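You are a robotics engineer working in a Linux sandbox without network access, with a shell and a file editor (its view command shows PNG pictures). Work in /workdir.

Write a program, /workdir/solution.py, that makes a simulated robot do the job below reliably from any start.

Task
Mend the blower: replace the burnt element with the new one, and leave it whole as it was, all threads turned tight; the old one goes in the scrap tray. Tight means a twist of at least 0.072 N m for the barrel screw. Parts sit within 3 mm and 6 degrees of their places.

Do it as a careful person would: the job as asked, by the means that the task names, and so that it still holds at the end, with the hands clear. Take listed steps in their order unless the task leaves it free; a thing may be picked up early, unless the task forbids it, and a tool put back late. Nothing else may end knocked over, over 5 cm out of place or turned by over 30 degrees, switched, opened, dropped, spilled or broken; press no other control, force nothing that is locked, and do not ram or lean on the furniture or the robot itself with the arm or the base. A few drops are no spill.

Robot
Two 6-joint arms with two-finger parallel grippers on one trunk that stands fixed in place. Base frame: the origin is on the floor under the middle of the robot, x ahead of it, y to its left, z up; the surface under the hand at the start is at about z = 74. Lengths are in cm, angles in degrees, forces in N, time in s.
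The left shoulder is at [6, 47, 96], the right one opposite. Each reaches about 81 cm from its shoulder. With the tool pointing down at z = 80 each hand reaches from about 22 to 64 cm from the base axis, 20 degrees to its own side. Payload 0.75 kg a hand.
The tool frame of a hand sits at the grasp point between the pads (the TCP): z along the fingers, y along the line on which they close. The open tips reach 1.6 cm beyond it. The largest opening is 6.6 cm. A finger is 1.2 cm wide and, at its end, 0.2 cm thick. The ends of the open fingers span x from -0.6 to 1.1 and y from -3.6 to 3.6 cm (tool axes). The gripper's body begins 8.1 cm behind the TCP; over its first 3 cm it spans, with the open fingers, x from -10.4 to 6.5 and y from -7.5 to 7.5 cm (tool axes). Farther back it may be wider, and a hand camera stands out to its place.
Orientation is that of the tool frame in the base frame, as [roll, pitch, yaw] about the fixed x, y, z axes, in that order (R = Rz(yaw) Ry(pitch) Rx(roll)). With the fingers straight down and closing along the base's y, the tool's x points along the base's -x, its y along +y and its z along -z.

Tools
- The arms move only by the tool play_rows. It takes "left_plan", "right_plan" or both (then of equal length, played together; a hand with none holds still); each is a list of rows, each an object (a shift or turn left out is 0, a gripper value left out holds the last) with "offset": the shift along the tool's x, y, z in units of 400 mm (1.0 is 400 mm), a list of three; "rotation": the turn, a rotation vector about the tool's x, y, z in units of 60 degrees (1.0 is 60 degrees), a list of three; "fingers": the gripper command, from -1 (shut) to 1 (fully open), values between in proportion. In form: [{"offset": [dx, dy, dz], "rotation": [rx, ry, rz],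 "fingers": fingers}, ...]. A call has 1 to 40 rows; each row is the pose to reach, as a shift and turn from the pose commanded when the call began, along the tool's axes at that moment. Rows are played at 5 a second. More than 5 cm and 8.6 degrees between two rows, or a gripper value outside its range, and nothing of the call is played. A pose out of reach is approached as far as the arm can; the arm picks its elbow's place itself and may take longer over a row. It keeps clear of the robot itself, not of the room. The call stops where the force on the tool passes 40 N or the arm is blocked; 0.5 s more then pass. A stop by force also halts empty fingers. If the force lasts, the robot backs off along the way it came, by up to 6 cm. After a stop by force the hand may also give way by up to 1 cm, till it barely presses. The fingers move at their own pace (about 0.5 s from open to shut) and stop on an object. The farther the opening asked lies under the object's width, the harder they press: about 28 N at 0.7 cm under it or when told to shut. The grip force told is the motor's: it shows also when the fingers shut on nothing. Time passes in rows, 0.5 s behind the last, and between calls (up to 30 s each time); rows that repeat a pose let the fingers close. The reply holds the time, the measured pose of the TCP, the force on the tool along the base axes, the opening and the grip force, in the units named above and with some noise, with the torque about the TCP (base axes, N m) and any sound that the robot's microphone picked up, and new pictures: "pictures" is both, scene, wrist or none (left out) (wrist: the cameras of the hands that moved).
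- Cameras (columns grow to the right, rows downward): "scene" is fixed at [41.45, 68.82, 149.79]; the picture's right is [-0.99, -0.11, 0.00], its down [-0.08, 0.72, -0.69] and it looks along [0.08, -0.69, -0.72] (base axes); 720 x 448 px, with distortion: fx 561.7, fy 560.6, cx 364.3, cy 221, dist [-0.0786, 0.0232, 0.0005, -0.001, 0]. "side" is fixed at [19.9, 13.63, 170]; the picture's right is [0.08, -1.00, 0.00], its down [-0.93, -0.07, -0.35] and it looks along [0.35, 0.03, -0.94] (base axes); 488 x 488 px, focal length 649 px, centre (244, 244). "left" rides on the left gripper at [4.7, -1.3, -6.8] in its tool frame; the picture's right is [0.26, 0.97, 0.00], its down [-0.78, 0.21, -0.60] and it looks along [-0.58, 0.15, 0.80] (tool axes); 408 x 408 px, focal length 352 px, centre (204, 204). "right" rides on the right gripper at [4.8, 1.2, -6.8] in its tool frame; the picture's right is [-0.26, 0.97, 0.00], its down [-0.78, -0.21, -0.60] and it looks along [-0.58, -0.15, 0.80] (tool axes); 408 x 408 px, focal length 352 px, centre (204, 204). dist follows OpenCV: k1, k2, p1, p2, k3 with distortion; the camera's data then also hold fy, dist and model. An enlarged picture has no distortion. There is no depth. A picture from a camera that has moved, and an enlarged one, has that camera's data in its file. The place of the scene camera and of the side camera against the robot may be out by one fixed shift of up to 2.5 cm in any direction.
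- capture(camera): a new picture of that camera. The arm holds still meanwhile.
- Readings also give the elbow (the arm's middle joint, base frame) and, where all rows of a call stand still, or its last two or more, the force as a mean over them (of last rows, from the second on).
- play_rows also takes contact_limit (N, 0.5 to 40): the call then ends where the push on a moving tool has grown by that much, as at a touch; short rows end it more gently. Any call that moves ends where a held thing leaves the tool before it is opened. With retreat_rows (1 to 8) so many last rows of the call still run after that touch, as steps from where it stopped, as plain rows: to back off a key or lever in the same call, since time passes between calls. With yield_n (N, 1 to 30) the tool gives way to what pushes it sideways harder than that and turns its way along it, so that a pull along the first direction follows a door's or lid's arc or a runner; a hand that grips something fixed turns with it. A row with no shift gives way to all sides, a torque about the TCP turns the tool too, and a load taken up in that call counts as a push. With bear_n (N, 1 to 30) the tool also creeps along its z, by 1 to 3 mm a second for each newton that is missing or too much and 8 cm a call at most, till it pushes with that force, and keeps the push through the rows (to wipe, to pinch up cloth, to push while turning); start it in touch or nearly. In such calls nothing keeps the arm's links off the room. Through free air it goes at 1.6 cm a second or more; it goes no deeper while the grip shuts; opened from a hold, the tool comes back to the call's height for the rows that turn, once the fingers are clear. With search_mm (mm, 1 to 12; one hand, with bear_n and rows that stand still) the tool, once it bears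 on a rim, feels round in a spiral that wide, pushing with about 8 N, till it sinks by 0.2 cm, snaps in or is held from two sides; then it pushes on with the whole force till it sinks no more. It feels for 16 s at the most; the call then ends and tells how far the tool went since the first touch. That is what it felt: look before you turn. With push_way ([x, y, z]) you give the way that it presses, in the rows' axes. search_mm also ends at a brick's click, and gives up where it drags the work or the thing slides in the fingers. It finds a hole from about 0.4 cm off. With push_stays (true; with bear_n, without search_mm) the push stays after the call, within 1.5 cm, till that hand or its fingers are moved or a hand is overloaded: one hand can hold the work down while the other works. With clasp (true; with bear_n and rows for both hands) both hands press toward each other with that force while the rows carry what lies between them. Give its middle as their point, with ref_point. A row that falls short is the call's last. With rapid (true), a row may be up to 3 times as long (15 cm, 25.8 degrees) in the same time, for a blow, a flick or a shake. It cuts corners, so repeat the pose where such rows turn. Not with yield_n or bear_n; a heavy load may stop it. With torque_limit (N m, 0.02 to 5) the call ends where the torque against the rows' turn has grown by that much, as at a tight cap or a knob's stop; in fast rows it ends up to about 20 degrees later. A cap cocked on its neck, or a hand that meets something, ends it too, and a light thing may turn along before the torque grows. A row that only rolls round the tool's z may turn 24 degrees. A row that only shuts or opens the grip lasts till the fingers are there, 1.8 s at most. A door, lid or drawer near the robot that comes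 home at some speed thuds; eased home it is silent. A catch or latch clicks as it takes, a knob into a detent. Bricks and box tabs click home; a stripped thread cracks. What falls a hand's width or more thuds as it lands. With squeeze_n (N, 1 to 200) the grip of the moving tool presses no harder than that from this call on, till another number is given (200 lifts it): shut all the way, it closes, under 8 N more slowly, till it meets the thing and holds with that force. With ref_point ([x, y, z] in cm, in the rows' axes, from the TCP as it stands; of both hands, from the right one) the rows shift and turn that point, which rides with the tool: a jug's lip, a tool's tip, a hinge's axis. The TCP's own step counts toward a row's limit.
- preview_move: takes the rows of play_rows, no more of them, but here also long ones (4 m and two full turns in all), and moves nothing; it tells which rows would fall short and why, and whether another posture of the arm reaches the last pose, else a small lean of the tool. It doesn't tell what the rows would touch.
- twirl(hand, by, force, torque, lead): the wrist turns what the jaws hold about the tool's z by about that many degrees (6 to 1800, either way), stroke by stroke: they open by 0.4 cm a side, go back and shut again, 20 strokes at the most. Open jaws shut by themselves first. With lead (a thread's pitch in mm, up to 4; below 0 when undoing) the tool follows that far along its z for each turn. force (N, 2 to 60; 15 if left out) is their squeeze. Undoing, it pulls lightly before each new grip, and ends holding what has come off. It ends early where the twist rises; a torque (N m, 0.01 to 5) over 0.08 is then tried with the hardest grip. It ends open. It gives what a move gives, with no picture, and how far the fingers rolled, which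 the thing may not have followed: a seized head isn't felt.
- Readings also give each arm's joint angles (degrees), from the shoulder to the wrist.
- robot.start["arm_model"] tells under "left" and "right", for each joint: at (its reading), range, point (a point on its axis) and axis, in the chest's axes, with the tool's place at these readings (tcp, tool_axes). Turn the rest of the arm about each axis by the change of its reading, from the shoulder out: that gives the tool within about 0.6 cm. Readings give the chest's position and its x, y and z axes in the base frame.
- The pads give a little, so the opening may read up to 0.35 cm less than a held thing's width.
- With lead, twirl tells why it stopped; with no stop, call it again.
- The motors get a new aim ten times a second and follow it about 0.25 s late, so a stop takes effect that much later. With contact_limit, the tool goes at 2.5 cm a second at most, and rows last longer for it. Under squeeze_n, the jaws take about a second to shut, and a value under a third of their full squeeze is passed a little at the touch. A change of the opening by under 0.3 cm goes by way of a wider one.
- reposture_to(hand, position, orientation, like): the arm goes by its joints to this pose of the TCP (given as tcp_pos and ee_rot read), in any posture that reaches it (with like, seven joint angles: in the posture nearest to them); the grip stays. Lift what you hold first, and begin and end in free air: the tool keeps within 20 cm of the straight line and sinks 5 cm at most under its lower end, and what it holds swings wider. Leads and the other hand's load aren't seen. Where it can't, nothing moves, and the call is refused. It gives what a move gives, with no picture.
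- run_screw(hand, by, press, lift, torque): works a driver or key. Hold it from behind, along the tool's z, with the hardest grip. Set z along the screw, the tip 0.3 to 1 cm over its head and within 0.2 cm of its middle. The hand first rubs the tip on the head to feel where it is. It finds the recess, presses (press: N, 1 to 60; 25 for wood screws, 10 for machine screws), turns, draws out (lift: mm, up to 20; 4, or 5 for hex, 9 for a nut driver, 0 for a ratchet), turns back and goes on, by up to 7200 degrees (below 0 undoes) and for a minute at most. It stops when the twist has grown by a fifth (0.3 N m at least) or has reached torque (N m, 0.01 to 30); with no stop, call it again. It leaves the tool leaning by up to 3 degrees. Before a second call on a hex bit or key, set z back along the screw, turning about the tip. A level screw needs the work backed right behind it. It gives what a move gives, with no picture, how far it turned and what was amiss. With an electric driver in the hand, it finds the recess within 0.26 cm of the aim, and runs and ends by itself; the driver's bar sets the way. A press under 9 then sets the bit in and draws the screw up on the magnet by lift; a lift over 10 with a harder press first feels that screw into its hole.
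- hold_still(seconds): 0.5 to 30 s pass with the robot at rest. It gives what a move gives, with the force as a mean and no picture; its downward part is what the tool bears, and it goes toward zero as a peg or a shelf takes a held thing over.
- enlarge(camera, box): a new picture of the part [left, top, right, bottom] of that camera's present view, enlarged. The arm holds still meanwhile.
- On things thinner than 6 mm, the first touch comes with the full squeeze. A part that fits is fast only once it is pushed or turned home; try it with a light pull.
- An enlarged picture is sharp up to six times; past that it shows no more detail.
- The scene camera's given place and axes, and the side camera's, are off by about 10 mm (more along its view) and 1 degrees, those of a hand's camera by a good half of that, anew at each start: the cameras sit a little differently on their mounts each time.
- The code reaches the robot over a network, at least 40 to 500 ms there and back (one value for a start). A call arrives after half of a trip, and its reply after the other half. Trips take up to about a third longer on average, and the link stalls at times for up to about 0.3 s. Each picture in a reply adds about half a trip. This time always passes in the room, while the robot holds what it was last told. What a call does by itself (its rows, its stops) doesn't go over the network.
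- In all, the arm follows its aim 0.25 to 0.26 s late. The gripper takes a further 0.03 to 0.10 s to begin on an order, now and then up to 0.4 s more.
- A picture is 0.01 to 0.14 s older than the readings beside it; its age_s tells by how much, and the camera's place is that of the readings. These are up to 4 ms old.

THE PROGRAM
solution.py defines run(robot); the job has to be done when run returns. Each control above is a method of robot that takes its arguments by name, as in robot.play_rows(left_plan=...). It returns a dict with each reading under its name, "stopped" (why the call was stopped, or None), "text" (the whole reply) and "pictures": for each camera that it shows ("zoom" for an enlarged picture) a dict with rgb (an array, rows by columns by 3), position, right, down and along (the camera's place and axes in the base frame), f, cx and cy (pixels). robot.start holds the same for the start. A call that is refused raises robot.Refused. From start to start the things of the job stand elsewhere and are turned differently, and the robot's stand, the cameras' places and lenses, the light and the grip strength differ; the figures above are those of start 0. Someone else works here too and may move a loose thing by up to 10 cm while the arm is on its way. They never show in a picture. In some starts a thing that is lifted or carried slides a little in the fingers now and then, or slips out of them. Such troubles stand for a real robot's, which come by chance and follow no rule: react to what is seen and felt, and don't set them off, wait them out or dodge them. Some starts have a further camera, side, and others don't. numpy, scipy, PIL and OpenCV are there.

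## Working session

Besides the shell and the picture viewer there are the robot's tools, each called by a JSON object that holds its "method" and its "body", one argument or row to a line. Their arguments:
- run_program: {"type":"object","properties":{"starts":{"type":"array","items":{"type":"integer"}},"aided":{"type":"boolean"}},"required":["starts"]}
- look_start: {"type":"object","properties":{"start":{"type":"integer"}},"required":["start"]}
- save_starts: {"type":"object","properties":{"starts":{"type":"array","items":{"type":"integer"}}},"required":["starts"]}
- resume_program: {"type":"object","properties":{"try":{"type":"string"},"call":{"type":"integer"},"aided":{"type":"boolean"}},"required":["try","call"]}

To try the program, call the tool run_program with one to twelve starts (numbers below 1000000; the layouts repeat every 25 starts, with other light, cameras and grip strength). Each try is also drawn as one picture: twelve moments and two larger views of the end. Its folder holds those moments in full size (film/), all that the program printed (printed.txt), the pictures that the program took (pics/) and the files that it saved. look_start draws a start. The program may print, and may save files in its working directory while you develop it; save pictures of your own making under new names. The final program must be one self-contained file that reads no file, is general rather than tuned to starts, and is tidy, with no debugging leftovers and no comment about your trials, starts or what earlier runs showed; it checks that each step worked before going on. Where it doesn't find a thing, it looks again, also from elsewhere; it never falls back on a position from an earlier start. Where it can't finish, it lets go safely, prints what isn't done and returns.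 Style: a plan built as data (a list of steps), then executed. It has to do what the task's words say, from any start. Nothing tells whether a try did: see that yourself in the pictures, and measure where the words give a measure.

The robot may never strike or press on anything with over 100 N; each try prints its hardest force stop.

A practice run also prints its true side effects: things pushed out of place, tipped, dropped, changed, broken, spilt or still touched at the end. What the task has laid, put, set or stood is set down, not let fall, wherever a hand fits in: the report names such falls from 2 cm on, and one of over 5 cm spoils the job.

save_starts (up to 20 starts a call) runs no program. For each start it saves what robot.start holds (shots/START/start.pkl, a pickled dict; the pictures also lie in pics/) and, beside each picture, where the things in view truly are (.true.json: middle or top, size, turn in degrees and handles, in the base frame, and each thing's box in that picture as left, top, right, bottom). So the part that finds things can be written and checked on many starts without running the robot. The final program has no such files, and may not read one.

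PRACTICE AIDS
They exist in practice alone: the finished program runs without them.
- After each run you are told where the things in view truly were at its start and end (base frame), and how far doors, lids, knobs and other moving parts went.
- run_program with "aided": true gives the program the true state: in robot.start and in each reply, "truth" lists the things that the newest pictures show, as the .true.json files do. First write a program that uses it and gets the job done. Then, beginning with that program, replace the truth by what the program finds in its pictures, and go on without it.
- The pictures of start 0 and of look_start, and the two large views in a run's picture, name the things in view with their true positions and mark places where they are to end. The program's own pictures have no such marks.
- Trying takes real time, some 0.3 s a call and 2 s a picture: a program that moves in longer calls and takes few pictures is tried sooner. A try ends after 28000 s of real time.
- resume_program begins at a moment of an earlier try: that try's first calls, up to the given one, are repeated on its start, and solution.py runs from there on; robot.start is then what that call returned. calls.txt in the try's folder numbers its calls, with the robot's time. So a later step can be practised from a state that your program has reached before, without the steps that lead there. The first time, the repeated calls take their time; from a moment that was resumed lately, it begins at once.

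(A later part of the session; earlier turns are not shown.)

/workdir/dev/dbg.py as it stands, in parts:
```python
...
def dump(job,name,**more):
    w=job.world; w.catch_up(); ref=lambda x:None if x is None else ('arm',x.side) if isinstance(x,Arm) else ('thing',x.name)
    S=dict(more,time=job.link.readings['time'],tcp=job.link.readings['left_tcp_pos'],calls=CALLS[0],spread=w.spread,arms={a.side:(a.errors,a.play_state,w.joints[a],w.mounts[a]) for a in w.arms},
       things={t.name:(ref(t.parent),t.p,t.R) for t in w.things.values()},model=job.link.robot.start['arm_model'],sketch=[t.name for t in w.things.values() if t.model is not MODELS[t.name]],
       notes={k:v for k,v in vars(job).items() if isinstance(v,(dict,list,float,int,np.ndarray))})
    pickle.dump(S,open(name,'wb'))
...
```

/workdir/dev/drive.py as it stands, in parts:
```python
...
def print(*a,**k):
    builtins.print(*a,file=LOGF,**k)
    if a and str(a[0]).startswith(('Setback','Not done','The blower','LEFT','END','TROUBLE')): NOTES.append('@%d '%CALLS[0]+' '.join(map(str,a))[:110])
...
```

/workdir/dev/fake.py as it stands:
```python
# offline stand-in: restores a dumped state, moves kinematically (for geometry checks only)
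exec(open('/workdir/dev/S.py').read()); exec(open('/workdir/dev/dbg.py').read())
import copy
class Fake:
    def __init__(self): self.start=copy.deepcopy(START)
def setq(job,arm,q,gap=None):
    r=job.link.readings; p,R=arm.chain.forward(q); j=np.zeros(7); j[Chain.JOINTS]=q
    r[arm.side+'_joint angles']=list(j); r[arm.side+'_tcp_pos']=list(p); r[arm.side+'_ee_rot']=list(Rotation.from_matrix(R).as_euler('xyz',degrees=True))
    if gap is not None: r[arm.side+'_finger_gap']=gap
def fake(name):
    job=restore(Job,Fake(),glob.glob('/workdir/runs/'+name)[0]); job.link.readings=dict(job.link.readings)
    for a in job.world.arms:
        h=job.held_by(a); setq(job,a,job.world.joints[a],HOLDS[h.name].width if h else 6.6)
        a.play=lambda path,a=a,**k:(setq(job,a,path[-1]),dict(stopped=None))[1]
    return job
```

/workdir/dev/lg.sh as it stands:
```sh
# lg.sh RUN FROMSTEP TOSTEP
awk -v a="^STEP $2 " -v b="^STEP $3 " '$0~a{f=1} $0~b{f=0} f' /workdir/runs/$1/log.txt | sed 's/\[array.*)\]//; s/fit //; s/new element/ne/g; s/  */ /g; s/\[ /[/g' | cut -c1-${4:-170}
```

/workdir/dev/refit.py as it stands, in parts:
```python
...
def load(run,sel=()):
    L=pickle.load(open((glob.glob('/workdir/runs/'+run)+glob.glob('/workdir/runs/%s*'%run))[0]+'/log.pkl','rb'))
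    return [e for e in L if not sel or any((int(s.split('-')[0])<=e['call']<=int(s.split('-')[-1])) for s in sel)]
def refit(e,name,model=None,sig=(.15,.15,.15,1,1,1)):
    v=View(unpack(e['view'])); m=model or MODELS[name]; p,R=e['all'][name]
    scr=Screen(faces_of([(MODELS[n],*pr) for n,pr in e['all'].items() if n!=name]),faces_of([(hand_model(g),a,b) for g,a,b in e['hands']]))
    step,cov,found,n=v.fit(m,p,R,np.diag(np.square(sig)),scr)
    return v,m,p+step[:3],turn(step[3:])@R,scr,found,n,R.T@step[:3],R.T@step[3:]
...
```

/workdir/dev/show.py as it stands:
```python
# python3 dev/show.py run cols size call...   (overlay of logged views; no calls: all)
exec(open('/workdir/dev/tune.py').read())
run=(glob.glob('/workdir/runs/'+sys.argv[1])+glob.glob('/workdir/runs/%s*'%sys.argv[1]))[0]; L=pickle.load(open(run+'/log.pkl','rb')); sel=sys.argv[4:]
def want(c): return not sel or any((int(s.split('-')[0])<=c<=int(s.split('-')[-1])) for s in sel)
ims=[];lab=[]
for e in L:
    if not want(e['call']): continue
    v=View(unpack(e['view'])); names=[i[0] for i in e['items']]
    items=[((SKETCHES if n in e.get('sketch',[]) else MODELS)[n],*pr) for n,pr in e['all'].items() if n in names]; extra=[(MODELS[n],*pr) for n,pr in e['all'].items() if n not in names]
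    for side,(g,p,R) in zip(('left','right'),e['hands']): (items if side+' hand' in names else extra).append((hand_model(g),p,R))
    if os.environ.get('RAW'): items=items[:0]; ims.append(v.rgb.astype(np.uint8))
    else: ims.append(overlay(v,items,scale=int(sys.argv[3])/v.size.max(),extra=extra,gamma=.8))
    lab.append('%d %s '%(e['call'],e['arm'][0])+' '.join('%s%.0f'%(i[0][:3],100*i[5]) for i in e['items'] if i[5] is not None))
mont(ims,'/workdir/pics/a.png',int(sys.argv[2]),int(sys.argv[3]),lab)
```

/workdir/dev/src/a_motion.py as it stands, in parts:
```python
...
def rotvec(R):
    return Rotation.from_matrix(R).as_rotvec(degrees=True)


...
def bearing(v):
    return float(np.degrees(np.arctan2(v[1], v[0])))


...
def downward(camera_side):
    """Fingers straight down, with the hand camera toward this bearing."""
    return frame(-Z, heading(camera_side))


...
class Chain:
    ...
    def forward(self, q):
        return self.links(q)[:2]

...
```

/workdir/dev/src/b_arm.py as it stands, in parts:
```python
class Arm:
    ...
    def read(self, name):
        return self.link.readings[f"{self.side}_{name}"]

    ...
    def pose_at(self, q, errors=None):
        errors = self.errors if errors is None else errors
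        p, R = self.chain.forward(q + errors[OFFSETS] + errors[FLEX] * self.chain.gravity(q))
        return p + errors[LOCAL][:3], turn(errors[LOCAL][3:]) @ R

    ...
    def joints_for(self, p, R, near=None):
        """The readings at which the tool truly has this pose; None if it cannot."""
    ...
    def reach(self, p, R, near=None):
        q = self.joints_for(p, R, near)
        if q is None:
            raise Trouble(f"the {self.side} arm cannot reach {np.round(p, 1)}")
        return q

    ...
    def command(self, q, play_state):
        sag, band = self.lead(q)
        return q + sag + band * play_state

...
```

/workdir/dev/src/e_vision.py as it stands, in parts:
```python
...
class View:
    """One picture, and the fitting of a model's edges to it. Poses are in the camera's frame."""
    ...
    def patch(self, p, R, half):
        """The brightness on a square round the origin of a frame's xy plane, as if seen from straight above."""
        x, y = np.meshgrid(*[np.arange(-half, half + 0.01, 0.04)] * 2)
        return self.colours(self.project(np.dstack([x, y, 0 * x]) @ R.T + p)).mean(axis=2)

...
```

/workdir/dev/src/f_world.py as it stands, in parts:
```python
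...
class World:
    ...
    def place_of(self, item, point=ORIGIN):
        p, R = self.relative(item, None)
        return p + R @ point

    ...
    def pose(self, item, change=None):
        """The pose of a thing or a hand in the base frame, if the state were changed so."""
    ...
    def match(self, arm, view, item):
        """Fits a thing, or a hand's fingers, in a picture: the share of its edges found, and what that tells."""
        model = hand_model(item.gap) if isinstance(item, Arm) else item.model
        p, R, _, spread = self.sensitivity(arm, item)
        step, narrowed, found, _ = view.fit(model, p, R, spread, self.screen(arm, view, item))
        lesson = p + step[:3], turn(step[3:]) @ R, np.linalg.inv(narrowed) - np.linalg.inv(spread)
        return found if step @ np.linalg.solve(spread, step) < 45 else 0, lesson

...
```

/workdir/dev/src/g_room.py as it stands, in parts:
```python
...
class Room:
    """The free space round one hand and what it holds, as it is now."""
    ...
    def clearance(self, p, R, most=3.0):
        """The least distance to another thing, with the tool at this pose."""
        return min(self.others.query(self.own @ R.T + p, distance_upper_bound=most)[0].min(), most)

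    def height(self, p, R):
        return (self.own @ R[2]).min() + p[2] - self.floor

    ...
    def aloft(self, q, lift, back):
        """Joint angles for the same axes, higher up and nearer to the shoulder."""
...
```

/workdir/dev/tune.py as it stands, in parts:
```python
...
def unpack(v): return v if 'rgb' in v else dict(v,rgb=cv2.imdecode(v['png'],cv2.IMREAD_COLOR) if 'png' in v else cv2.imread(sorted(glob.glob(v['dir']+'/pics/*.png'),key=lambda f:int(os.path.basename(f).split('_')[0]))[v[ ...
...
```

```bash
cd /workdir; cat > /tmp/t.py <<'E'
exec(open('/workdir/dev/fake.py').read())
job=fake('080_start135/c599.pkl'); a=job.right
for c,side,q0,s0,goal,ln,free,b,q,s in pickle.load(open('runs/080_start135/plays.pkl','rb')):
    if side=='right' and 603<=c<=640:
        o,A=a.chain.forward(a.command(q0,s0)); g,G=a.chain.forward(a.command(goal,np.sign(goal-q0))); e,E=a.chain.forward(a.command(q,np.sign(goal-q0)))
        O=E@(A.T@G).T; op=e-O@A.T@(g-o); s_,S=a.chain.forward(a.command(q0,0*s0))
        print(c,ln,'s0',s0.round(0),'true origin - start',op-s_,rotvec(O@S.T),'end',q)
E
python3 /tmp/t.py; sh dev/lg.sh 080_start141 18 19 200 | head -20;  sh dev/lg.sh 080_start138 22 99 200 | head -40; sh dev/lg.sh 080_start137 17 18 200 | head -70
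```

```text
603 18 s0 [-2. -1. -1. -1.  2.  0.] true origin - start [10.23  2.55 13.36] [-25.13  18.99 -10.16] end [ 56.58  14.7  113.17  16.49   1.39 -21.61]
608 12 s0 [ 24.   7.   7. -33. -94.  19.] true origin - start [-0.09  0.16 -0.57] [-0.35  0.25 -0.09] end [ 33.31  -1.18  83.54   3.99 107.68  -4.18]
615 21 s0 [  5.  -6.  17.  -0. -35.   1.] true origin - start [12.62  5.96  9.24] [-23.93  18.01  -9.12] end [ 55.28  16.66 111.51  18.21   2.28 -23.58]
620 12 s0 [  24.    5.   14.  -35. -102.   23.] true origin - start [ 0.28 -0.02 -0.52] [-0.34  0.11 -0.34] end [ 32.41   1.79  80.59   5.01 108.01  -6.  ]
627 20 s0 [  7.  -7.  20.  -3. -36.   5.] true origin - start [12.18  6.58  8.49] [-24.4   16.81  -8.54] end [ 55.49  17.87 109.93  27.88   2.7  -34.02]
632 13 s0 [  23.    4.   17.  -62. -102.   46.] true origin - start [-0.22 -0.04 -0.66] [-0.49  0.03 -0.14] end [ 32.12   1.86  81.59   6.11 106.82  -7.89]
639 20 s0 [  7.  -7.  19.  -6. -33.   9.] true origin - start [13.9   6.54  6.48] [-25.25  19.51  -9.23] end [ 53.07  15.77 113.33  40.6    3.99 -47.9 ]
STEP 18 tighten 0 call 759 t 1204.8 real 1681
 > 759 pick_lying driver
 grip right [10.9 1. 0. 0. 4. 1.6] depth 1.13 lean 3 leeway 0.50 at [-11.48 -24. 1.25] -91 cpu 1.3
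 shut 770 right driver gap [2.59] h 10.91 off [0. -0.02 0.37] axis [-1. -0. 0.]
 > 772 hand_over driver
 at tighten:326 > drive:293 > bring_bit:247 > fetch:386 > hand_over:347 > close_in:59 > look:342 call 780
Setback in 'tighten 0': the left camera does not show the driver
STEP - recover call 780 t 1247.9 real 1725
 > 785 check_blower
STEP 18 tighten 0 call 787 t 1263.4 real 1742
 > 787 hand_over driver
 shut 803 left driver gap [2.21] h 12.99 off [-0.03 -0.01 0. ] axis [-0.01 0. -1. ]
 sight 811 [-0.13 0. 13.12] d [0. -0.03 -0.04] roll -99 gap 2.21 [0.88, 0.93]
TOUCH [0.04 -0.11 -0.12] tip [-0.12 0. 13.01] d [0. -0. -0.11]
at [0.08 -0.19 1.24] blo99 boa0 bar99 [84.9]
 stroke 836 n 14 0 1 False M -0.02 q7 -133 pre [-0.13 -0.02 0.93] sat [-0.09 0.06 0.91] tip [-0.06 0.01 12.98] d [0.07 0.01 -0. ] at [-0.02 0.05 0.91] blo94 boa0 bar99 [84.8]
 stroke 846 n 8 0 1 False M 0.0 q7 -135 pre [-0.05 -0.15 0.88] sat [-0.05 -0.07 0.86] tip [-0.01 -0.01 12.98] d [0.04 -0.02 -0. ] at [-0.01 -0.05 0.86] blo94 boa0 bar98 [84.8]
 stroke 862 n 14 0 1 False M 0.02 q7 -135 pre [0.02 -0.04 0.83] sat [0.01 -0. 0.83] tip [-0.02 -0.01 12.97] d [-0.01 -0. 0. ] at [0. -0. 0.83] blo95 boa0 bar100 [84.7]
 stroke 872 n 8 0 1 False M 0.0 q7 -135 pre [0.05 -0.03 0.79] sat [0.04 0.04 0.77] tip [-0.05 -0. 12.97] d [-0.03 0.01 0. ] at [0.01 0.02 0.77] blo94 boa0 bar100 [84.6]
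 stroke 884 n 9 0 1 False M 0.02 q7 -135 pre [0.01 -0.03 0.73] sat [0.01 0. 0.71] tip [-0.07 -0. 12.97] d [-0.01 0. 0. ] at [0. 0. 0.71] blo95 boa0 bar100 [84.6]
STEP 22 put_on nozzle call 1428 t 1713.3 real 2533
 > 1428 pick_standing nozzle
 shut 1439 left nozzle gap [3.12] h 2.48 off [0.03 0.05 -0. ] axis [-0.01 -0. -1. ]
 gauge 1445 nozzle [-0.06 0.12 10.44] [-1.81 -2.29 0.32] blo100 boa100 gua98 noz97 F [2.9, -2.3, 4.4]
 gauge 1450 nozzle [-0.11 0.09 9.01] [-0.8 -1.02 -0.15] blo100 boa100 gua99 noz97 F [-4.2, 2.6, -2.1]
 gauge 1455 nozzle [0. 0.02 7.69] [-0.38 -0.36 -0.24] blo100 boa100 gua98 noz98 F [4.3, -1.3, -0.9]
 ~ call 1456 ['heard: snap']
 gauge 1458 nozzle [0.05 -0.05 6.94] [0.02 -0.44 -0.38] blo100 boa100 gua97 noz100 F [-12.9, 9.2, -0.3]
 > 1460 is_fast
 = 1462 blower err[1.08 -0.74 0.44] tilt 0.2/0 yaw -1/-90.0; nozzle err[1.13 -0.66 0.39] tilt 0.5/0 yaw -1/-91.0
STEP 23 clear_hands call 1462 t 1748.4 real 2573
 at clear_hands:331 > stand_by:51 > travel:45 > route:85 call 1462
Setback in 'clear hands': there is no free way for the left hand
STEP - recover call 1462 t 1748.4 real 2574
 at recover:344 > part_hands:55 > stand_by:51 > travel:45 > route:85 call 1465
STEP - recover call 1465 t 1753.8 real 2578
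 at recover:344 > part_hands:55 > stand_by:51 > travel:45 > route:85 call 1468
STEP 23 clear_hands call 1468 t 1759.0 real 2581
 at clear_hands:331 > stand_by:51 > travel:45 > route:85 call 1468
Setback in 'clear hands': there is no free way for the left hand
STEP - recover call 1468 t 1759.0 real 2582
 at recover:344 > part_hands:55 > stand_by:51 > travel:45 > route:85 call 1471
STEP - recover call 1471 t 1764.8 real 2586
 at recover:344 > part_hands:55 > stand_by:51 > travel:45 > route:85 call 1474
STEP 23 clear_hands call 1474 t 1769.2 real 2589
 at clear_hands:331 > stand_by:51 > travel:45 > route:85 call 1474
Setback in 'clear hands': there is no free way for the left hand
STEP - recover call 1474 t 1769.2 real 2590
 at recover:344 > part_hands:55 > stand_by:51 > travel:45 > route:85 call 1477
STEP - recover call 1477 t 1774.6 real 2593
 at recover:344 > part_hands:55 > stand_by:51 > travel:45 > route:85 call 1480
STEP 23 clear_hands call 1480 t 1779.1 real 2599
 at clear_hands:331 > stand_by:51 > travel:45 > route:85 call 1480
Setback in 'clear hands': there is no free way for the left hand
STEP - recover call 1480 t 1779.1 real 2600
 at recover:344 > part_hands:55 > stand_by:51 > travel:45 > route:85 call 1483
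STEP - recover call 1483 t 1784.5 real 2604
 > 1490 check_blower
STEP 23 clear_hands call 1492 t 1798.1 real 2611
The blower is mended.
STEP 17 put_on barrel call 698 t 1211.9 real 1600
 > 698 pick_standing barrel
 shut 709 left barrel gap [3.24] h 6.15 off [-0.07 -0.02 -0. ] axis [0. -0. -1.]
 gauge 716 barrel [0.14 -0.14 9.84] [0.09 1.15 -0.1 ] blo99 boa94 sle100 bar93 F [3.1, -1.7, 4.2]
 gauge 720 barrel [0.07 -0.06 8.36] [-0.17 -0.07 -0.01] blo100 boa100 sle97 bar95 F [2.2, -1.1, -0.2]
 gauge 725 barrel [-0.04 -0.06 7.08] [-0.12 0.23 -0.12] blo100 boa100 sle100 bar99 F [11.1, -10.3, 1.0]
 gauge 736 barrel [-0.01 -0.16 6.49] [-0.45 -0.11 0.12] blo100 boa0 sle100 bar99 F [0.8, -0.2, 4.2]
 > 736 seat_barrel barrel
 gauge 739 barrel [-0.01 -0.05 1.48] [-0.06 -0.04 -0.12] blo99 boa0 sle98 bar96 F [1.9, -1.0, 4.3]
 gauge 745 barrel [0.05 0.06 0.02] [-0.05 0.14 -0.07] blo98 boa0 sle57 bar93 F [-3.7, 2.7, 10.3]
 heads 745 [0.82, 0.31] [([40.6, 22.0, 84.9], 52.0, 0), ([40.6, 15.8, 84.9], 109.0, 0)]
 gauge 749 barrel [0.08 0. 1.42] [-0.26 -0.51 -0.13] blo99 boa0 sle77 bar94 F [2.4, -2.5, -5.5]
 gauge 759 barrel [0.02 -0. -0.01] [0.02 0.4 -0.11] blo97 boa0 sle100 bar89 F [0.1, 1.8, 8.2]
 heads 759 [0.26, 0.35] [([40.4, 21.9, 85.1], 57.0, 27), ([40.4, 16.0, 85.0], 93.0, 39)]
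 gauge 762 barrel [0.03 -0.01 1.07] [-0.96 -0.48 -0.28] blo99 boa0 sle100 bar95 F [1.1, -0.1, -7.9]
 gauge 767 barrel [0.02 0.02 -0.01] [-0.03 0.1 -0.21] blo96 boa0 sle99 bar90 F [-5.7, 3.8, 6.3]
 heads 767 [0.78, 0.41] [([40.6, 22.0, 84.9], 48.0, 0), ([40.4, 16.1, 85.0], 90.0, 42)]
 gauge 770 barrel [0.06 0.01 1.11] [0.39 -0.47 -0.77] blo100 boa0 sle83 bar96 F [-0.1, -0.9, -6.5]
 gauge 779 barrel [0.03 -0.01 0. ] [-0.03 0.04 -0.31] blo98 boa0 sle100 bar88 F [-3.9, 3.8, 5.8]
 heads 779 [0.73, 0.41] [([40.6, 22.0, 84.9], 57.0, 0), ([40.4, 16.0, 85.0], 90.0, 42)]
 gauge 785 barrel [0.03 -0.1 1.18] [-0.52 0.64 -1.82] blo100 boa0 sle85 bar97 F [-3.8, 2.7, 0.0]
 gauge 793 barrel [0.02 0.03 -0.01] [0.15 0.84 -0.45] blo100 boa0 sle96 bar97 F [1.1, 0.5, 10.5]
 heads 793 [0.72, 0.46] [([40.6, 22.0, 84.9], 53.0, 0), ([40.4, 16.1, 85.0], 90.0, 41)]
 gauge 797 barrel [0.05 -0.14 1.56] [-0.49 -0.09 -1.15] blo100 boa0 sle100 bar96 F [4.6, -3.8, -4.3]
 gauge 805 barrel [0.01 0.06 0.03] [-0.01 0.35 -0.5 ] blo96 boa0 sle99 bar97 F [-3.2, 4.1, 10.7]
 heads 805 [0.67, 0.54] [([40.6, 22.0, 84.9], 52.0, 0), ([40.6, 15.8, 84.9], 124.0, 0)]
 gauge 809 barrel [0.1 -0.07 1.23] [0.13 -0.94 -0.75] blo100 boa0 sle79 bar95 F [3.9, -2.6, -4.1]
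 gauge 817 barrel [0.03 0.01 -0.01] [0.12 0.65 0.04] blo98 boa0 sle81 bar96 F [1.8, -1.4, 11.7]
 heads 817 [0.56, 0.51] [([40.6, 22.0, 84.9], 62.0, 0), ([40.6, 15.8, 84.9], 125.0, 0)]
 gauge 823 barrel [0.14 0.01 1.31] [0.14 -0.75 -0.47] blo100 boa0 sle88 bar96 F [-8.1, 5.7, -0.8]
 gauge 830 barrel [0.03 -0.09 -0.01] [0. 0.47 -0.29] blo96 boa0 sle100 bar95 F [1.3, -1.2, 9.9]
 heads 830 [0.47, 0.63] [([40.6, 22.0, 84.9], 84.0, 0), ([40.6, 15.8, 84.9], 128.0, 0)]
 at put_on:206 call 830
Setback in 'put on barrel': the barrel does not go home
STEP - recover call 830 t 1441.1 real 2039
 ! call 832 stopped in row 6 (left hand): the held thing left the tool; the commanded pose is now the 
 at recover:342 > back_off:52 > move:147 > follow:132 > play:39 > play:121 > send:100 call 832
STEP - recover call 832 t 1447.9 real 2048
 > 838 check_blower
STEP 17 put_on barrel call 840 t 1460.9 real 2058
 > 840 locate barrel
 > 840 check_blower
 > 843 pull_off barrel
 shut 852 left barrel gap [3.24] h 6.38 off [0.03 0.02 -0. ] axis [-0. -0. -1.]
 gauge 856 barrel [-0.07 0.09 1.09] [-0.19 -0.77 0.06] blo100 boa0 sle30 bar95 F [4.3, -3.0, -7.5]
 gauge 861 barrel [-0.01 0.02 9.69] [-0.08 1.03 0.22] blo100 boa88 sle100 bar94 F [-10.7, 7.5, -5.2]
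 gauge 865 barrel [0.07 -0.04 8.39] [-0.2 -0.17 -0.09] blo100 boa100 sle100 bar97 F [5.3, -4.0, 2.6]
 gauge 868 barrel [0.01 -0. 7.06] [0.13 0.28 -0.21] blo99 boa100 sle100 bar98 F [2.3, -0.7, 3.5]
 gauge 871 barrel [-0.02 -0.05 6.14] [0.35 0.08 0.21] blo100 boa0 sle100 bar99 F [2.7, -0.7, 4.6]
 > 871 seat_barrel barrel
 gauge 874 barrel [0.07 0.02 1.28] [0.1 -0.11 -0.16] blo99 boa0 sle100 bar94 F [1.9, -1.1, 3.7]
 gauge 886 barrel [0.04 -0.08 0.03] [-0.11 0.1 0.16] blo98 boa0 sle100 bar91 F [1.9, -3.4, 10.7]
 heads 886 [0.61, 0.83] [([40.6, 22.0, 84.9], 84.0, 0), ([40.5, 15.8, 84.9], 128.0, 0)]
 = 888 blower err[-0.31 0.46 0.11] tilt 0.4/0 yaw 0/-90.0; barrel err[-0.3 0.44 0.13] tilt 0.5/0 yaw 0/-90.0
```

```bash
cd /workdir; python3 dev/show.py 080_start141 3 500 774-780; cp pics/a.png pics/b.png; RAW=1 python3 dev/show.py 080_start137 3 520 739-745 805-805 817-817 830-830 874-874; grep -h "heads" runs/080_*/log.txt runs/079_*/log.txt | cut -c1-130
```

```text
   heads 808 [0.81, 0.74] [([50.7, 22.0, 84.9], 128.0, 0), ([50.7, 15.8, 84.9], 89.0, 0)]
   heads 757 [0.75, 0.79] [([40.6, 22.0, 84.9], 76.0, 0), ([40.6, 15.8, 84.9], 92.0, 0)]
   heads 862 [0.81, 0.66] [([45.7, 11.9, 84.9], 100.0, 0), ([45.7, 5.7, 84.9], -88.0, 0)]
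   heads 887 [0.92, 0.8] [([45.6, 12.0, 84.9], -77.0, 0), ([45.6, 5.8, 84.9], 21.0, 0)]
   heads 745 [0.82, 0.31] [([40.6, 22.0, 84.9], 52.0, 0), ([40.6, 15.8, 84.9], 109.0, 0)]
   heads 759 [0.26, 0.35] [([40.4, 21.9, 85.1], 57.0, 27), ([40.4, 16.0, 85.0], 93.0, 39)]
   heads 767 [0.78, 0.41] [([40.6, 22.0, 84.9], 48.0, 0), ([40.4, 16.1, 85.0], 90.0, 42)]
   heads 779 [0.73, 0.41] [([40.6, 22.0, 84.9], 57.0, 0), ([40.4, 16.0, 85.0], 90.0, 42)]
   heads 793 [0.72, 0.46] [([40.6, 22.0, 84.9], 53.0, 0), ([40.4, 16.1, 85.0], 90.0, 41)]
   heads 805 [0.67, 0.54] [([40.6, 22.0, 84.9], 52.0, 0), ([40.6, 15.8, 84.9], 124.0, 0)]
   heads 817 [0.56, 0.51] [([40.6, 22.0, 84.9], 62.0, 0), ([40.6, 15.8, 84.9], 125.0, 0)]
   heads 830 [0.47, 0.63] [([40.6, 22.0, 84.9], 84.0, 0), ([40.6, 15.8, 84.9], 128.0, 0)]
   heads 886 [0.61, 0.83] [([40.6, 22.0, 84.9], 84.0, 0), ([40.5, 15.8, 84.9], 128.0, 0)]
   heads 921 [0.67, 0.67] [([50.6, 17.0, 84.9], 159.0, 0), ([50.6, 10.8, 84.9], 1.0, 0)]
   heads 778 [0.85, 0.9] [([40.5, 17.0, 84.9], 22.0, 0), ([40.5, 10.8, 84.9], 93.0, 0)]
   heads 757 [0.9, 0.76] [([40.6, 12.0, 84.9], 20.0, 0), ([40.6, 5.8, 84.9], -165.0, 0)]
   heads 877 [0.74, 0.7] [([45.6, 17.0, 84.9], 22.0, 0), ([45.6, 10.8, 84.9], -171.0, 0)]
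   heads 733 [0.83, 0.61] [([40.6, 17.0, 84.9], 15.0, 0), ([40.6, 10.8, 84.9], 86.0, 0)]
   heads 761 [0.83, 0.9] [([40.5, 22.0, 84.9], 27.0, 0), ([40.6, 15.8, 84.9], 16.0, 0)]
   heads 739 [0.86, 0.67] [([45.6, 27.0, 84.9], 30.0, 0), ([45.6, 20.8, 84.9], 17.0, 0)]
   heads 810 [0.83, 0.68] [([40.5, 17.0, 84.9], 17.0, 0), ([40.6, 10.8, 84.9], -94.0, 0)]
   heads 727 [0.86, 0.75] [([40.6, 17.0, 84.9], 20.0, 0), ([40.6, 10.8, 84.9], 93.0, 0)]
   heads 776 [0.87, 0.85] [([40.6, 17.0, 84.9], 41.0, 0), ([40.6, 10.8, 84.9], 123.0, 0)]
   heads 762 [0.77, 0.78] [([40.6, 12.0, 84.9], 14.0, 0), ([40.6, 5.8, 84.9], 15.0, 0)]
   heads 1082 [0.81, 0.71] [([40.6, 17.0, 84.9], 16.0, 0), ([40.6, 10.8, 84.9], -20.0, 0)]
   heads 777 [0.85, 0.9] [([40.6, 17.1, 84.9], 57.0, 0), ([40.6, 10.8, 84.9], -37.0, 0)]
```

View /workdir/pics/b.png

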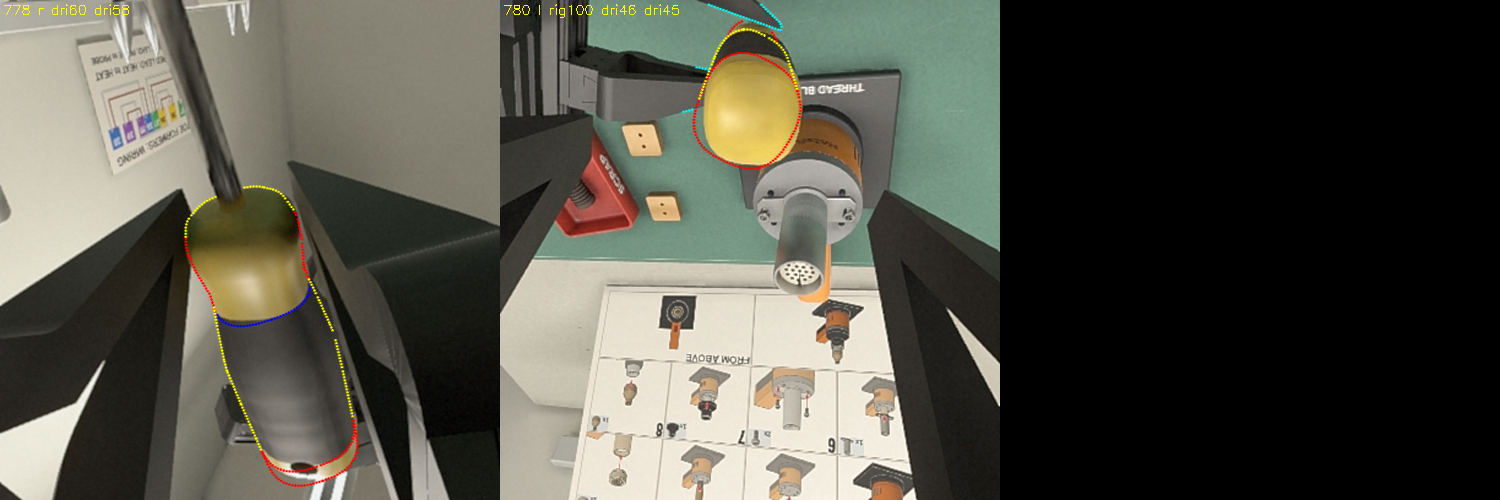

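View /workdir/pics/a.png

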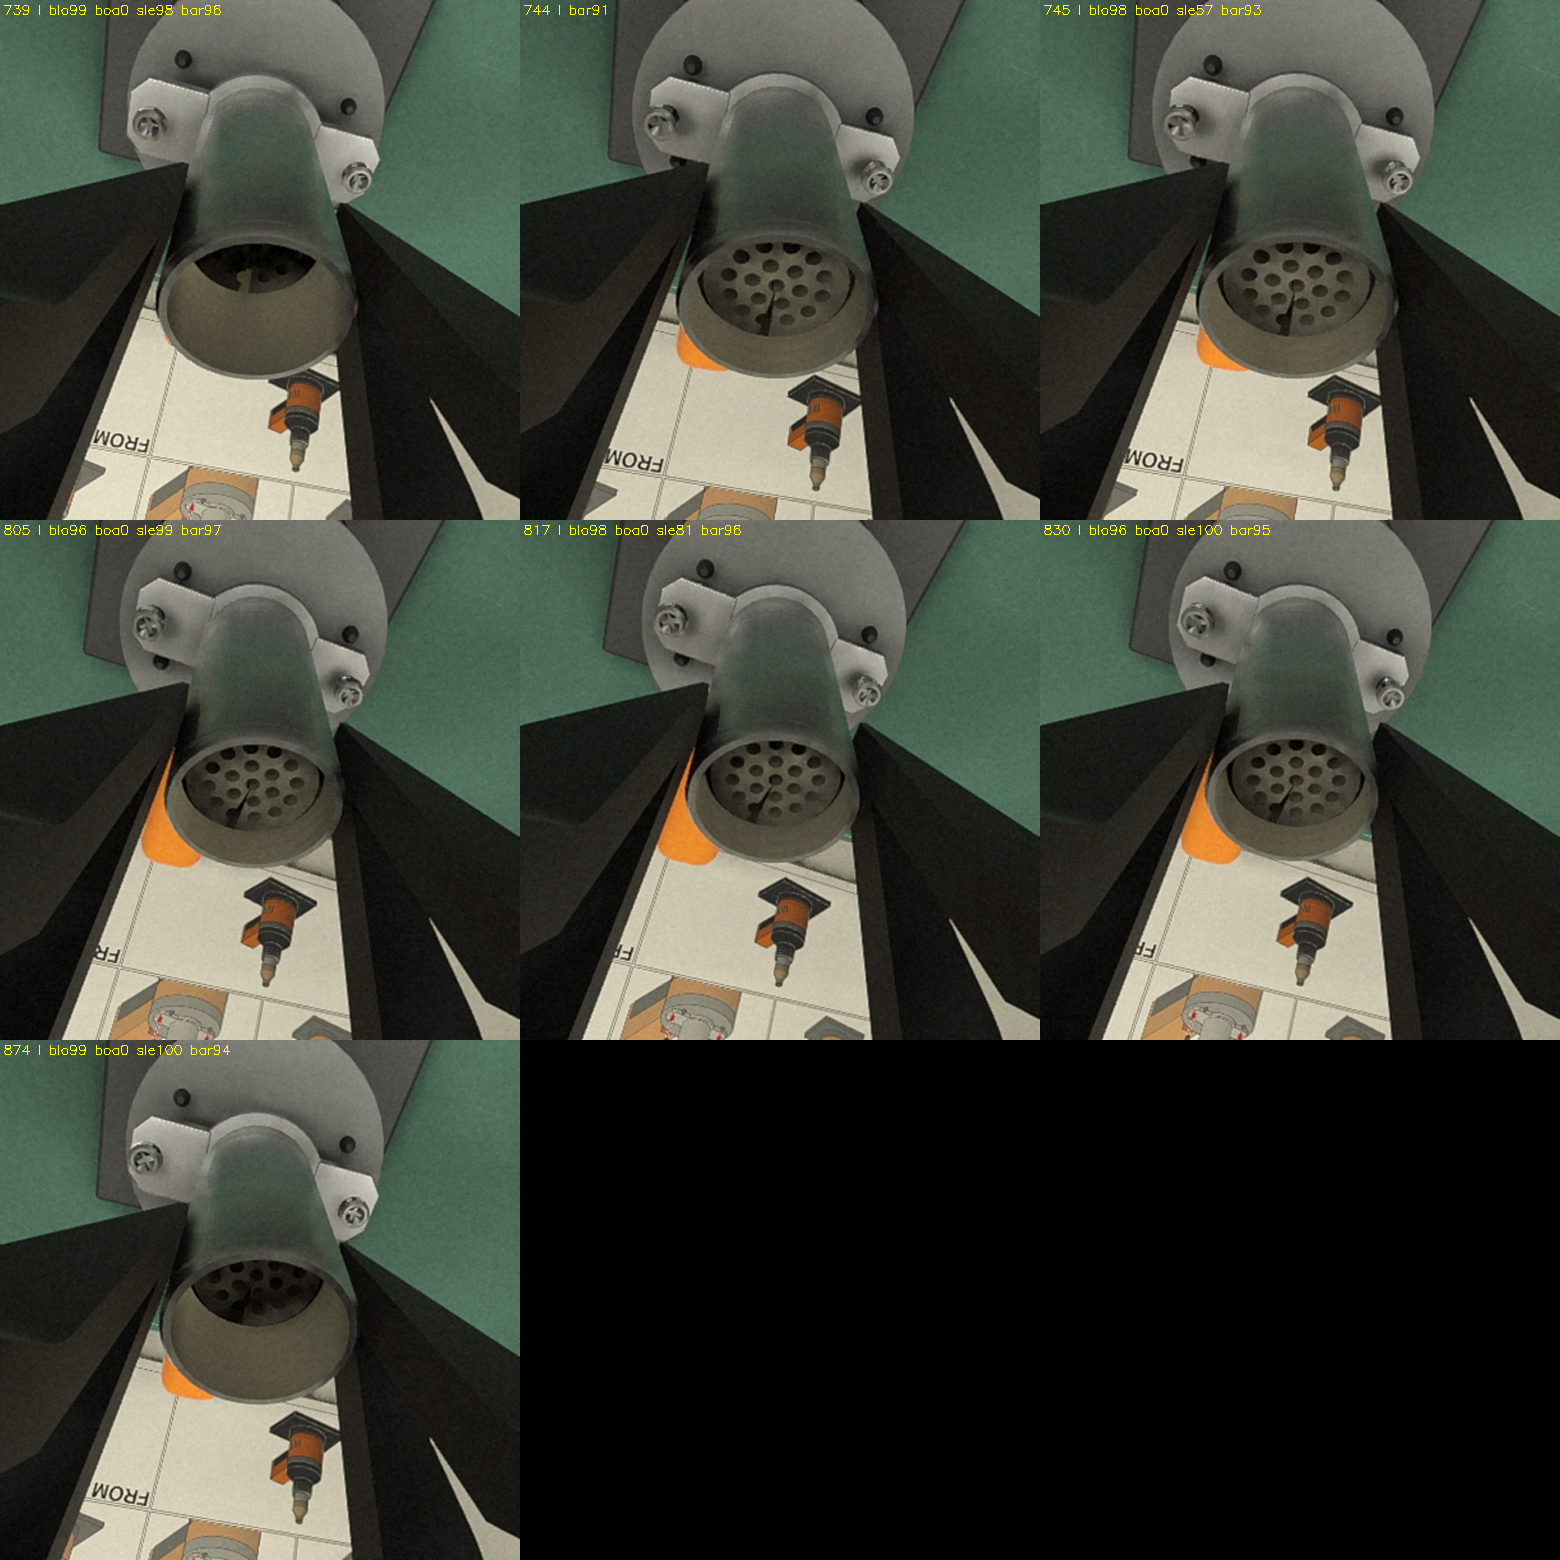

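```bash
cd /workdir; cat > /tmp/t.py <<'E'
exec(open('/workdir/dev/fake.py').read())
job=fake('080_start138/c1462.pkl'); a=job.left; w=job.world
print(a.q,a.pose(),job.right.pose()[0],w.pose(w['board']))
room=Room(w,a); p,R=a.pose(); print(room.clearance(p,R),room.height(p,R))
spot = a.chain.shoulder + vec(24, -0.4 * a.chain.shoulder[1], 10); G=downward(bearing(a.chain.shoulder - spot)); g=a.reach(spot,G); print(spot,g,room.clearance(spot,G))
for t in w.things.values():
    if t.p is not None: print(t.name,w.place_of(t))
for by in (3,8): print(by,a.joints_for(p-by*R[:,2],R,a.q))
for rise,back in ((5,0),(12,0),(3,10),(22,0)):
    q=room.aloft(a.q,rise,back); print(rise,q,a.pose_at(q)[0],[round(room.clearance(*a.pose_at(a.q+(q-a.q)*s)),2) for s in np.linspace(0,1,9)],[round(room.clearance(*a.pose_at(q+(g-q)*s)),2) for s in np.linspace(0,1,9)])
E
python3 /tmp/t.py; cat dev/t_scores.py; grep -n "screw_heads" -A8 dev/dbg.py
```

```text
[ 35.02  52.02  32.     1.39 100.39  36.21] (array([51.82, 13.39, 93.26]), array([[-1.  , -0.06, -0.01],
       [-0.06,  1.  ,  0.  ],
       [ 0.01,  0.  , -1.  ]])) [ 29.94 -28.25 106.36] (array([51.69, 13.35, 75.28]), array([[ 1.  ,  0.02, -0.  ],
       [-0.02,  1.  , -0.  ],
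       [ 0.  ,  0.  ,  1.  ]]))
1.3523982094358165 16.368171421529524
[ 30.   28.2 106. ] [ 36.96 -10.01 102.01   1.05  92.01  -3.48] 3.0
board [51.69 13.35 75.28]
blower [51.82 13.2  84.78]
burnt element [ 55.7  -13.64  76.44]
new element [51.82 13.2  84.79]
sleeve [51.81 13.2  84.77]
barrel [51.86 13.1  84.76]
guard [51.83 13.17 84.81]
nozzle [51.84 13.15 91.69]
driver [40.18 -0.33 75.98]
tray [ 55.34 -11.17  75.2 ]
3 None
8 None
5 [ 35.01  45.71  34.31   1.37 104.39  36.22] [50.21 14.58 98.26] [np.float64(1.35), np.float64(1.22), np.float64(1.12), np.float64(0.97), np.float64(1.0), np.float64(1.23), np.float64(1.48), np.float64(1.44), np.float64(1.51)] [np.float64(1.51), 3.0, 3.0, 3.0, 3.0, 3.0, 3.0, 3.0, 3.0]
12 [ 35.    35.57  39.09   1.38 109.76  36.25] [ 46.99  16.94 105.26] [np.float64(1.35), np.float64(1.04), np.float64(1.21), np.float64(1.43), np.float64(2.28), 3.0, 3.0, 3.0, 3.0] [3.0, 3.0, 3.0, 3.0, 3.0, 3.0, 3.0, 3.0, 3.0]
3 [34.99 23.67 76.39  1.37 84.39 36.09] [43.76 19.31 96.26] [np.float64(1.35), np.float64(0.86), np.float64(0.5), np.float64(0.53), np.float64(1.17), np.float64(2.17), 3.0, 3.0, 3.0] [3.0, 3.0, 3.0, 3.0, 3.0, 3.0, 3.0, 3.0, 3.0]
22 [ 34.97  20.93  43.45   1.41 120.09  36.28] [ 40.54  21.67 115.26] [np.float64(1.35), np.float64(1.21), np.float64(2.21), 3.0, 3.0, 3.0, 3.0, 3.0, 3.0] [3.0, 3.0, 3.0, 3.0, 3.0, 3.0, 3.0, 3.0, 3.0]
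# python3 dev/t_scores.py GLOB [refit names...] : found shares by thing and situation
exec(open('/workdir/dev/refit.py').read().rsplit('\nif __'+'name__',1)[0])
def situation(e,n):
    p,R=e['all'][n]; me=0 if e['arm']=='left' else 1
    if n in HOLDS:
        for k,(g,hp,hR) in enumerate(e['hands']):
            d=R.T@(hp-p)
            if np.hypot(*d[:2])<1.3 and -1<d[2]<MODELS[n].top and abs(g-HOLDS[n].width)<.45: return ('own' if k==me else 'other')
    if n in SEATS and 'blower' in e['all']:
        bp,bR=e['all']['blower']
        if np.hypot(*(bR.T@(p-bp))[:2])<1: return 'stack'
    d=norm(p+R@MODELS[n].middle)
    return 'near' if d<15 else 'mid' if d<25 else 'far'
def entries(pattern):
    for f in sorted(glob.glob('/workdir/runs/'+pattern+'/log.pkl')):
        for e in pickle.load(open(f,'rb')):
            e['run']=f.split('/')[-2]; best={}
            for i in e['items']: best[i[0]]=max(best.get(i[0],0),i[5])
            for n,fd in best.items():
                if n in e['all']: yield e,n,fd,(n+('~' if n in e.get('sketch',[]) else ''),e['arm'],situation(e,n),'zoom' if e['view']['f']>400 else '')
if __name__=='__main__':
    S=collections.defaultdict(list)
    for e,n,fd,key in entries(sys.argv[1]):
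        if fd>0: S[key].append((fd,e['run'][-3:],e['call']))
    for k in sorted(S):
        v=sorted(S[k]); f=np.array([x[0] for x in v])
        print('%-40s n%4d'%(' '.join(k),len(v)),np.percentile(f,[10,50,90]),' '.join('%.0f:%s@%d'%(100*a,b,c) for a,b,c in v[:5] if a<.7))
114:_heads=Job.screw_heads; HANG=[]
115:def screw_heads(self,risen,half):
116-    h=_heads(self,risen,half)
117-    if risen: print('   heads',CALLS[0],[round(float(cv2.matchTemplate(a,b,cv2.TM_CCOEFF_NORMED).max()),2) for a,b in zip(h,HANG)],SCREWS)
118-    else: HANG[:]=h
119-    return h
120:Job.screw_heads=screw_heads
121-_choose=Hands.choose_grip
122-def choose_grip(self,thing):
123-    t0=time.process_time(); g=_choose(self,thing); room=Room(self.world,g.arm,g.opening,but=(thing,self.other(g.arm))); p,R,d=self.grip_pose(room,thing,g)
124-    if VERB[0]: print('   grip',g.arm.side,np.round(g[1:],2),'depth %.2f lean %.0f leeway %.2f'%(d,angle_between(R[:,2],-Z),room.leeway(p,R,0)),'at',thing.p+thing.R@thing.model.middle,round(bearing(thing.R[:,2])),'cpu %.1f'%(time.process_time()-t0))
125-    return g
126-Hands.choose_grip=choose_grip
127-def traced(cls,name):
128-    f=getattr(cls,name)
```

```bash
cd /workdir; grep -l " heads " runs/*/log.txt | tr '\n' ' '; cat dev/refit.py | head -30; cat > dev/t_heads.py <<'E'
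exec(open('/workdir/dev/refit.py').read().rsplit('\nif __'+'name__',1)[0])
import re,ast
D=[]
for f in sorted(glob.glob('/workdir/runs/*/log.txt')):
    run=f.split('/')[-2]; L=open(f).read().split('\n'); hang=None; last=None
    if not any(' heads ' in l for l in L) or not os.path.exists(f.replace('log.txt','log.pkl')): continue
    E={e['call']:e for e in pickle.load(open(f.replace('log.txt','log.pkl'),'rb'))}
    for l in L:
        if 'seat_barrel' in l: hang=None; want=1
        m=re.match(r'\s+gauge (\d+) barrel \[\s*\S+\s+\S+\s+(\S+?)\s*\]',l)
        if m and 0.8<float(m[2])<2:
            last=int(m[1]); hang=hang or last
        m=re.match(r'\s+heads (\d+) (\[.*?\]) (.*)',l)
        if m and hang in E and int(m[1]) in E:
            T=ast.literal_eval(m[3]); c=int(m[1])
            if len(T)<2: continue
            T.sort(key=lambda t:-t[0][1])
            def P(c,risen):
                e=E[c]; v=View(unpack(e['view'])); p,R=e['all']['barrel']
                return [v.patch(p+R@(h+(HEAD_HEIGHT+risen)*Z),R,1.0) for h in SCREW_HOLES]
            for k,(a,b,d) in enumerate(zip(P(hang,0),P(last,0),P(c,THREAD))): D.append((run,c,k,T[k][2],ast.literal_eval(m[2])[k],a,b,d))
pickle.dump(D,open('/tmp/heads.pkl','wb')); print(len(D),sum(d[3]>8 for d in D))
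D.sort(key=lambda d:(d[3]<8,d[4])); ims=[]
for d in D[:48]:
    im=np.hstack([cv2.resize(x,None,fx=2.5,fy=2.5,interpolation=cv2.INTER_CUBIC) for x in (d[5],d[7])]).clip(0,255).astype(np.uint8); im=cv2.cvtColor(im,cv2.COLOR_GRAY2BGR)
    cv2.putText(im,'%s@%d t%d %.2f'%(d[0][-3:],d[1],d[3],d[4]),(2,10),0,.4,(0,255,255)); ims.append(im)
cv2.imwrite('/workdir/pics/a.png',np.vstack([np.hstack(ims[i:i+6]) for i in range(0,48,6)]))
E
python3 dev/t_heads.py
```

```text
runs/075_start75/log.txt runs/075_start77/log.txt runs/075_start81/log.txt runs/075_start82/log.txt runs/075_start84/log.txt runs/075_start85/log.txt runs/075_start86/log.txt runs/075_start87/log.txt runs/075_start95/log.txt runs/079_start100/log.txt runs/079_start104/log.txt runs/079_start107/log.txt runs/079_start111/log.txt runs/079_start115/log.txt runs/079_start119/log.txt runs/079_start124/log.txt runs/080_start126/log.txt runs/080_start131/log.txt runs/080_start133/log.txt runs/080_start134/log.txt runs/080_start137/log.txt runs/080_start138/log.txt runs/080_start139/log.txt runs/080_start141/log.txt runs/080_start143/log.txt runs/080_start145/log.txt runs/080_start146/log.txt # python3 dev/refit.py run name cols size calls... : refits the present model in logged views; green = found, red = not
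exec(open('/workdir/dev/tune.py').read())
def load(run,sel=()):
    L=pickle.load(open((glob.glob('/workdir/runs/'+run)+glob.glob('/workdir/runs/%s*'%run))[0]+'/log.pkl','rb'))
    return [e for e in L if not sel or any((int(s.split('-')[0])<=e['call']<=int(s.split('-')[-1])) for s in sel)]
def refit(e,name,model=None,sig=(.15,.15,.15,1,1,1)):
    v=View(unpack(e['view'])); m=model or MODELS[name]; p,R=e['all'][name]
    scr=Screen(faces_of([(MODELS[n],*pr) for n,pr in e['all'].items() if n!=name]),faces_of([(hand_model(g),a,b) for g,a,b in e['hands']]))
    step,cov,found,n=v.fit(m,p,R,np.diag(np.square(sig)),scr)
    return v,m,p+step[:3],turn(step[3:])@R,scr,found,n,R.T@step[:3],R.T@step[3:]
def draw(v,m,p,R,scr,size,crop=True):
    loc,nor,t=v.trace(m,p,R,scr); pts=loc@R.T+p; pix=v.project(pts); noise=np.hypot(.45,.012*v.f/pts[:,2])
    miss,st=v.nearest_edges(pix,nor,t,2+np.median(noise)); ok=(np.abs(miss/noise)<2)&(st>3)
    im=(255*(v.rgb/255)**.75).astype(np.uint8); c=(pix.min(0)+pix.max(0))/2; h=int(min(np.ptp(pix,axis=0).max()/2+15,v.size.min()/2-1)) if crop else int(v.size.min()/2-1); c=np.clip(c,h,v.size-h-1).astype(int)
    x0,y0=c-h; k=size/(2*h); im=cv2.resize(im[y0:y0+2*h,x0:x0+2*h],(size,size),interpolation=cv2.INTER_CUBIC)
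    for q,o in zip((pix-[x0,y0]+.5)*k-.5,ok): cv2.circle(im,(int(q[0]*16),int(q[1]*16)),14,(0,255,0) if o else (255,0,0),-1,cv2.LINE_AA,4)
    return im
if __name__=='__main__':
    run,name,cols,size=sys.argv[1:5]; ims=[];lab=[]
    for e in load(run,sys.argv[5:]):
        if name not in [i[0] for i in e['items']]: continue
        v,m,p,R,scr,f,n,d,r=refit(e,name); print(e['call'],'%.2f'%f,n,d,r)
        if n>=15: ims.append(draw(v,m,p,R,scr,int(size),not os.environ.get('FULL'))); lab.append('%d %.2f'%(e['call'],f))
    mont(ims,'/workdir/pics/a.png',int(cols),int(size),lab)
108 31
```

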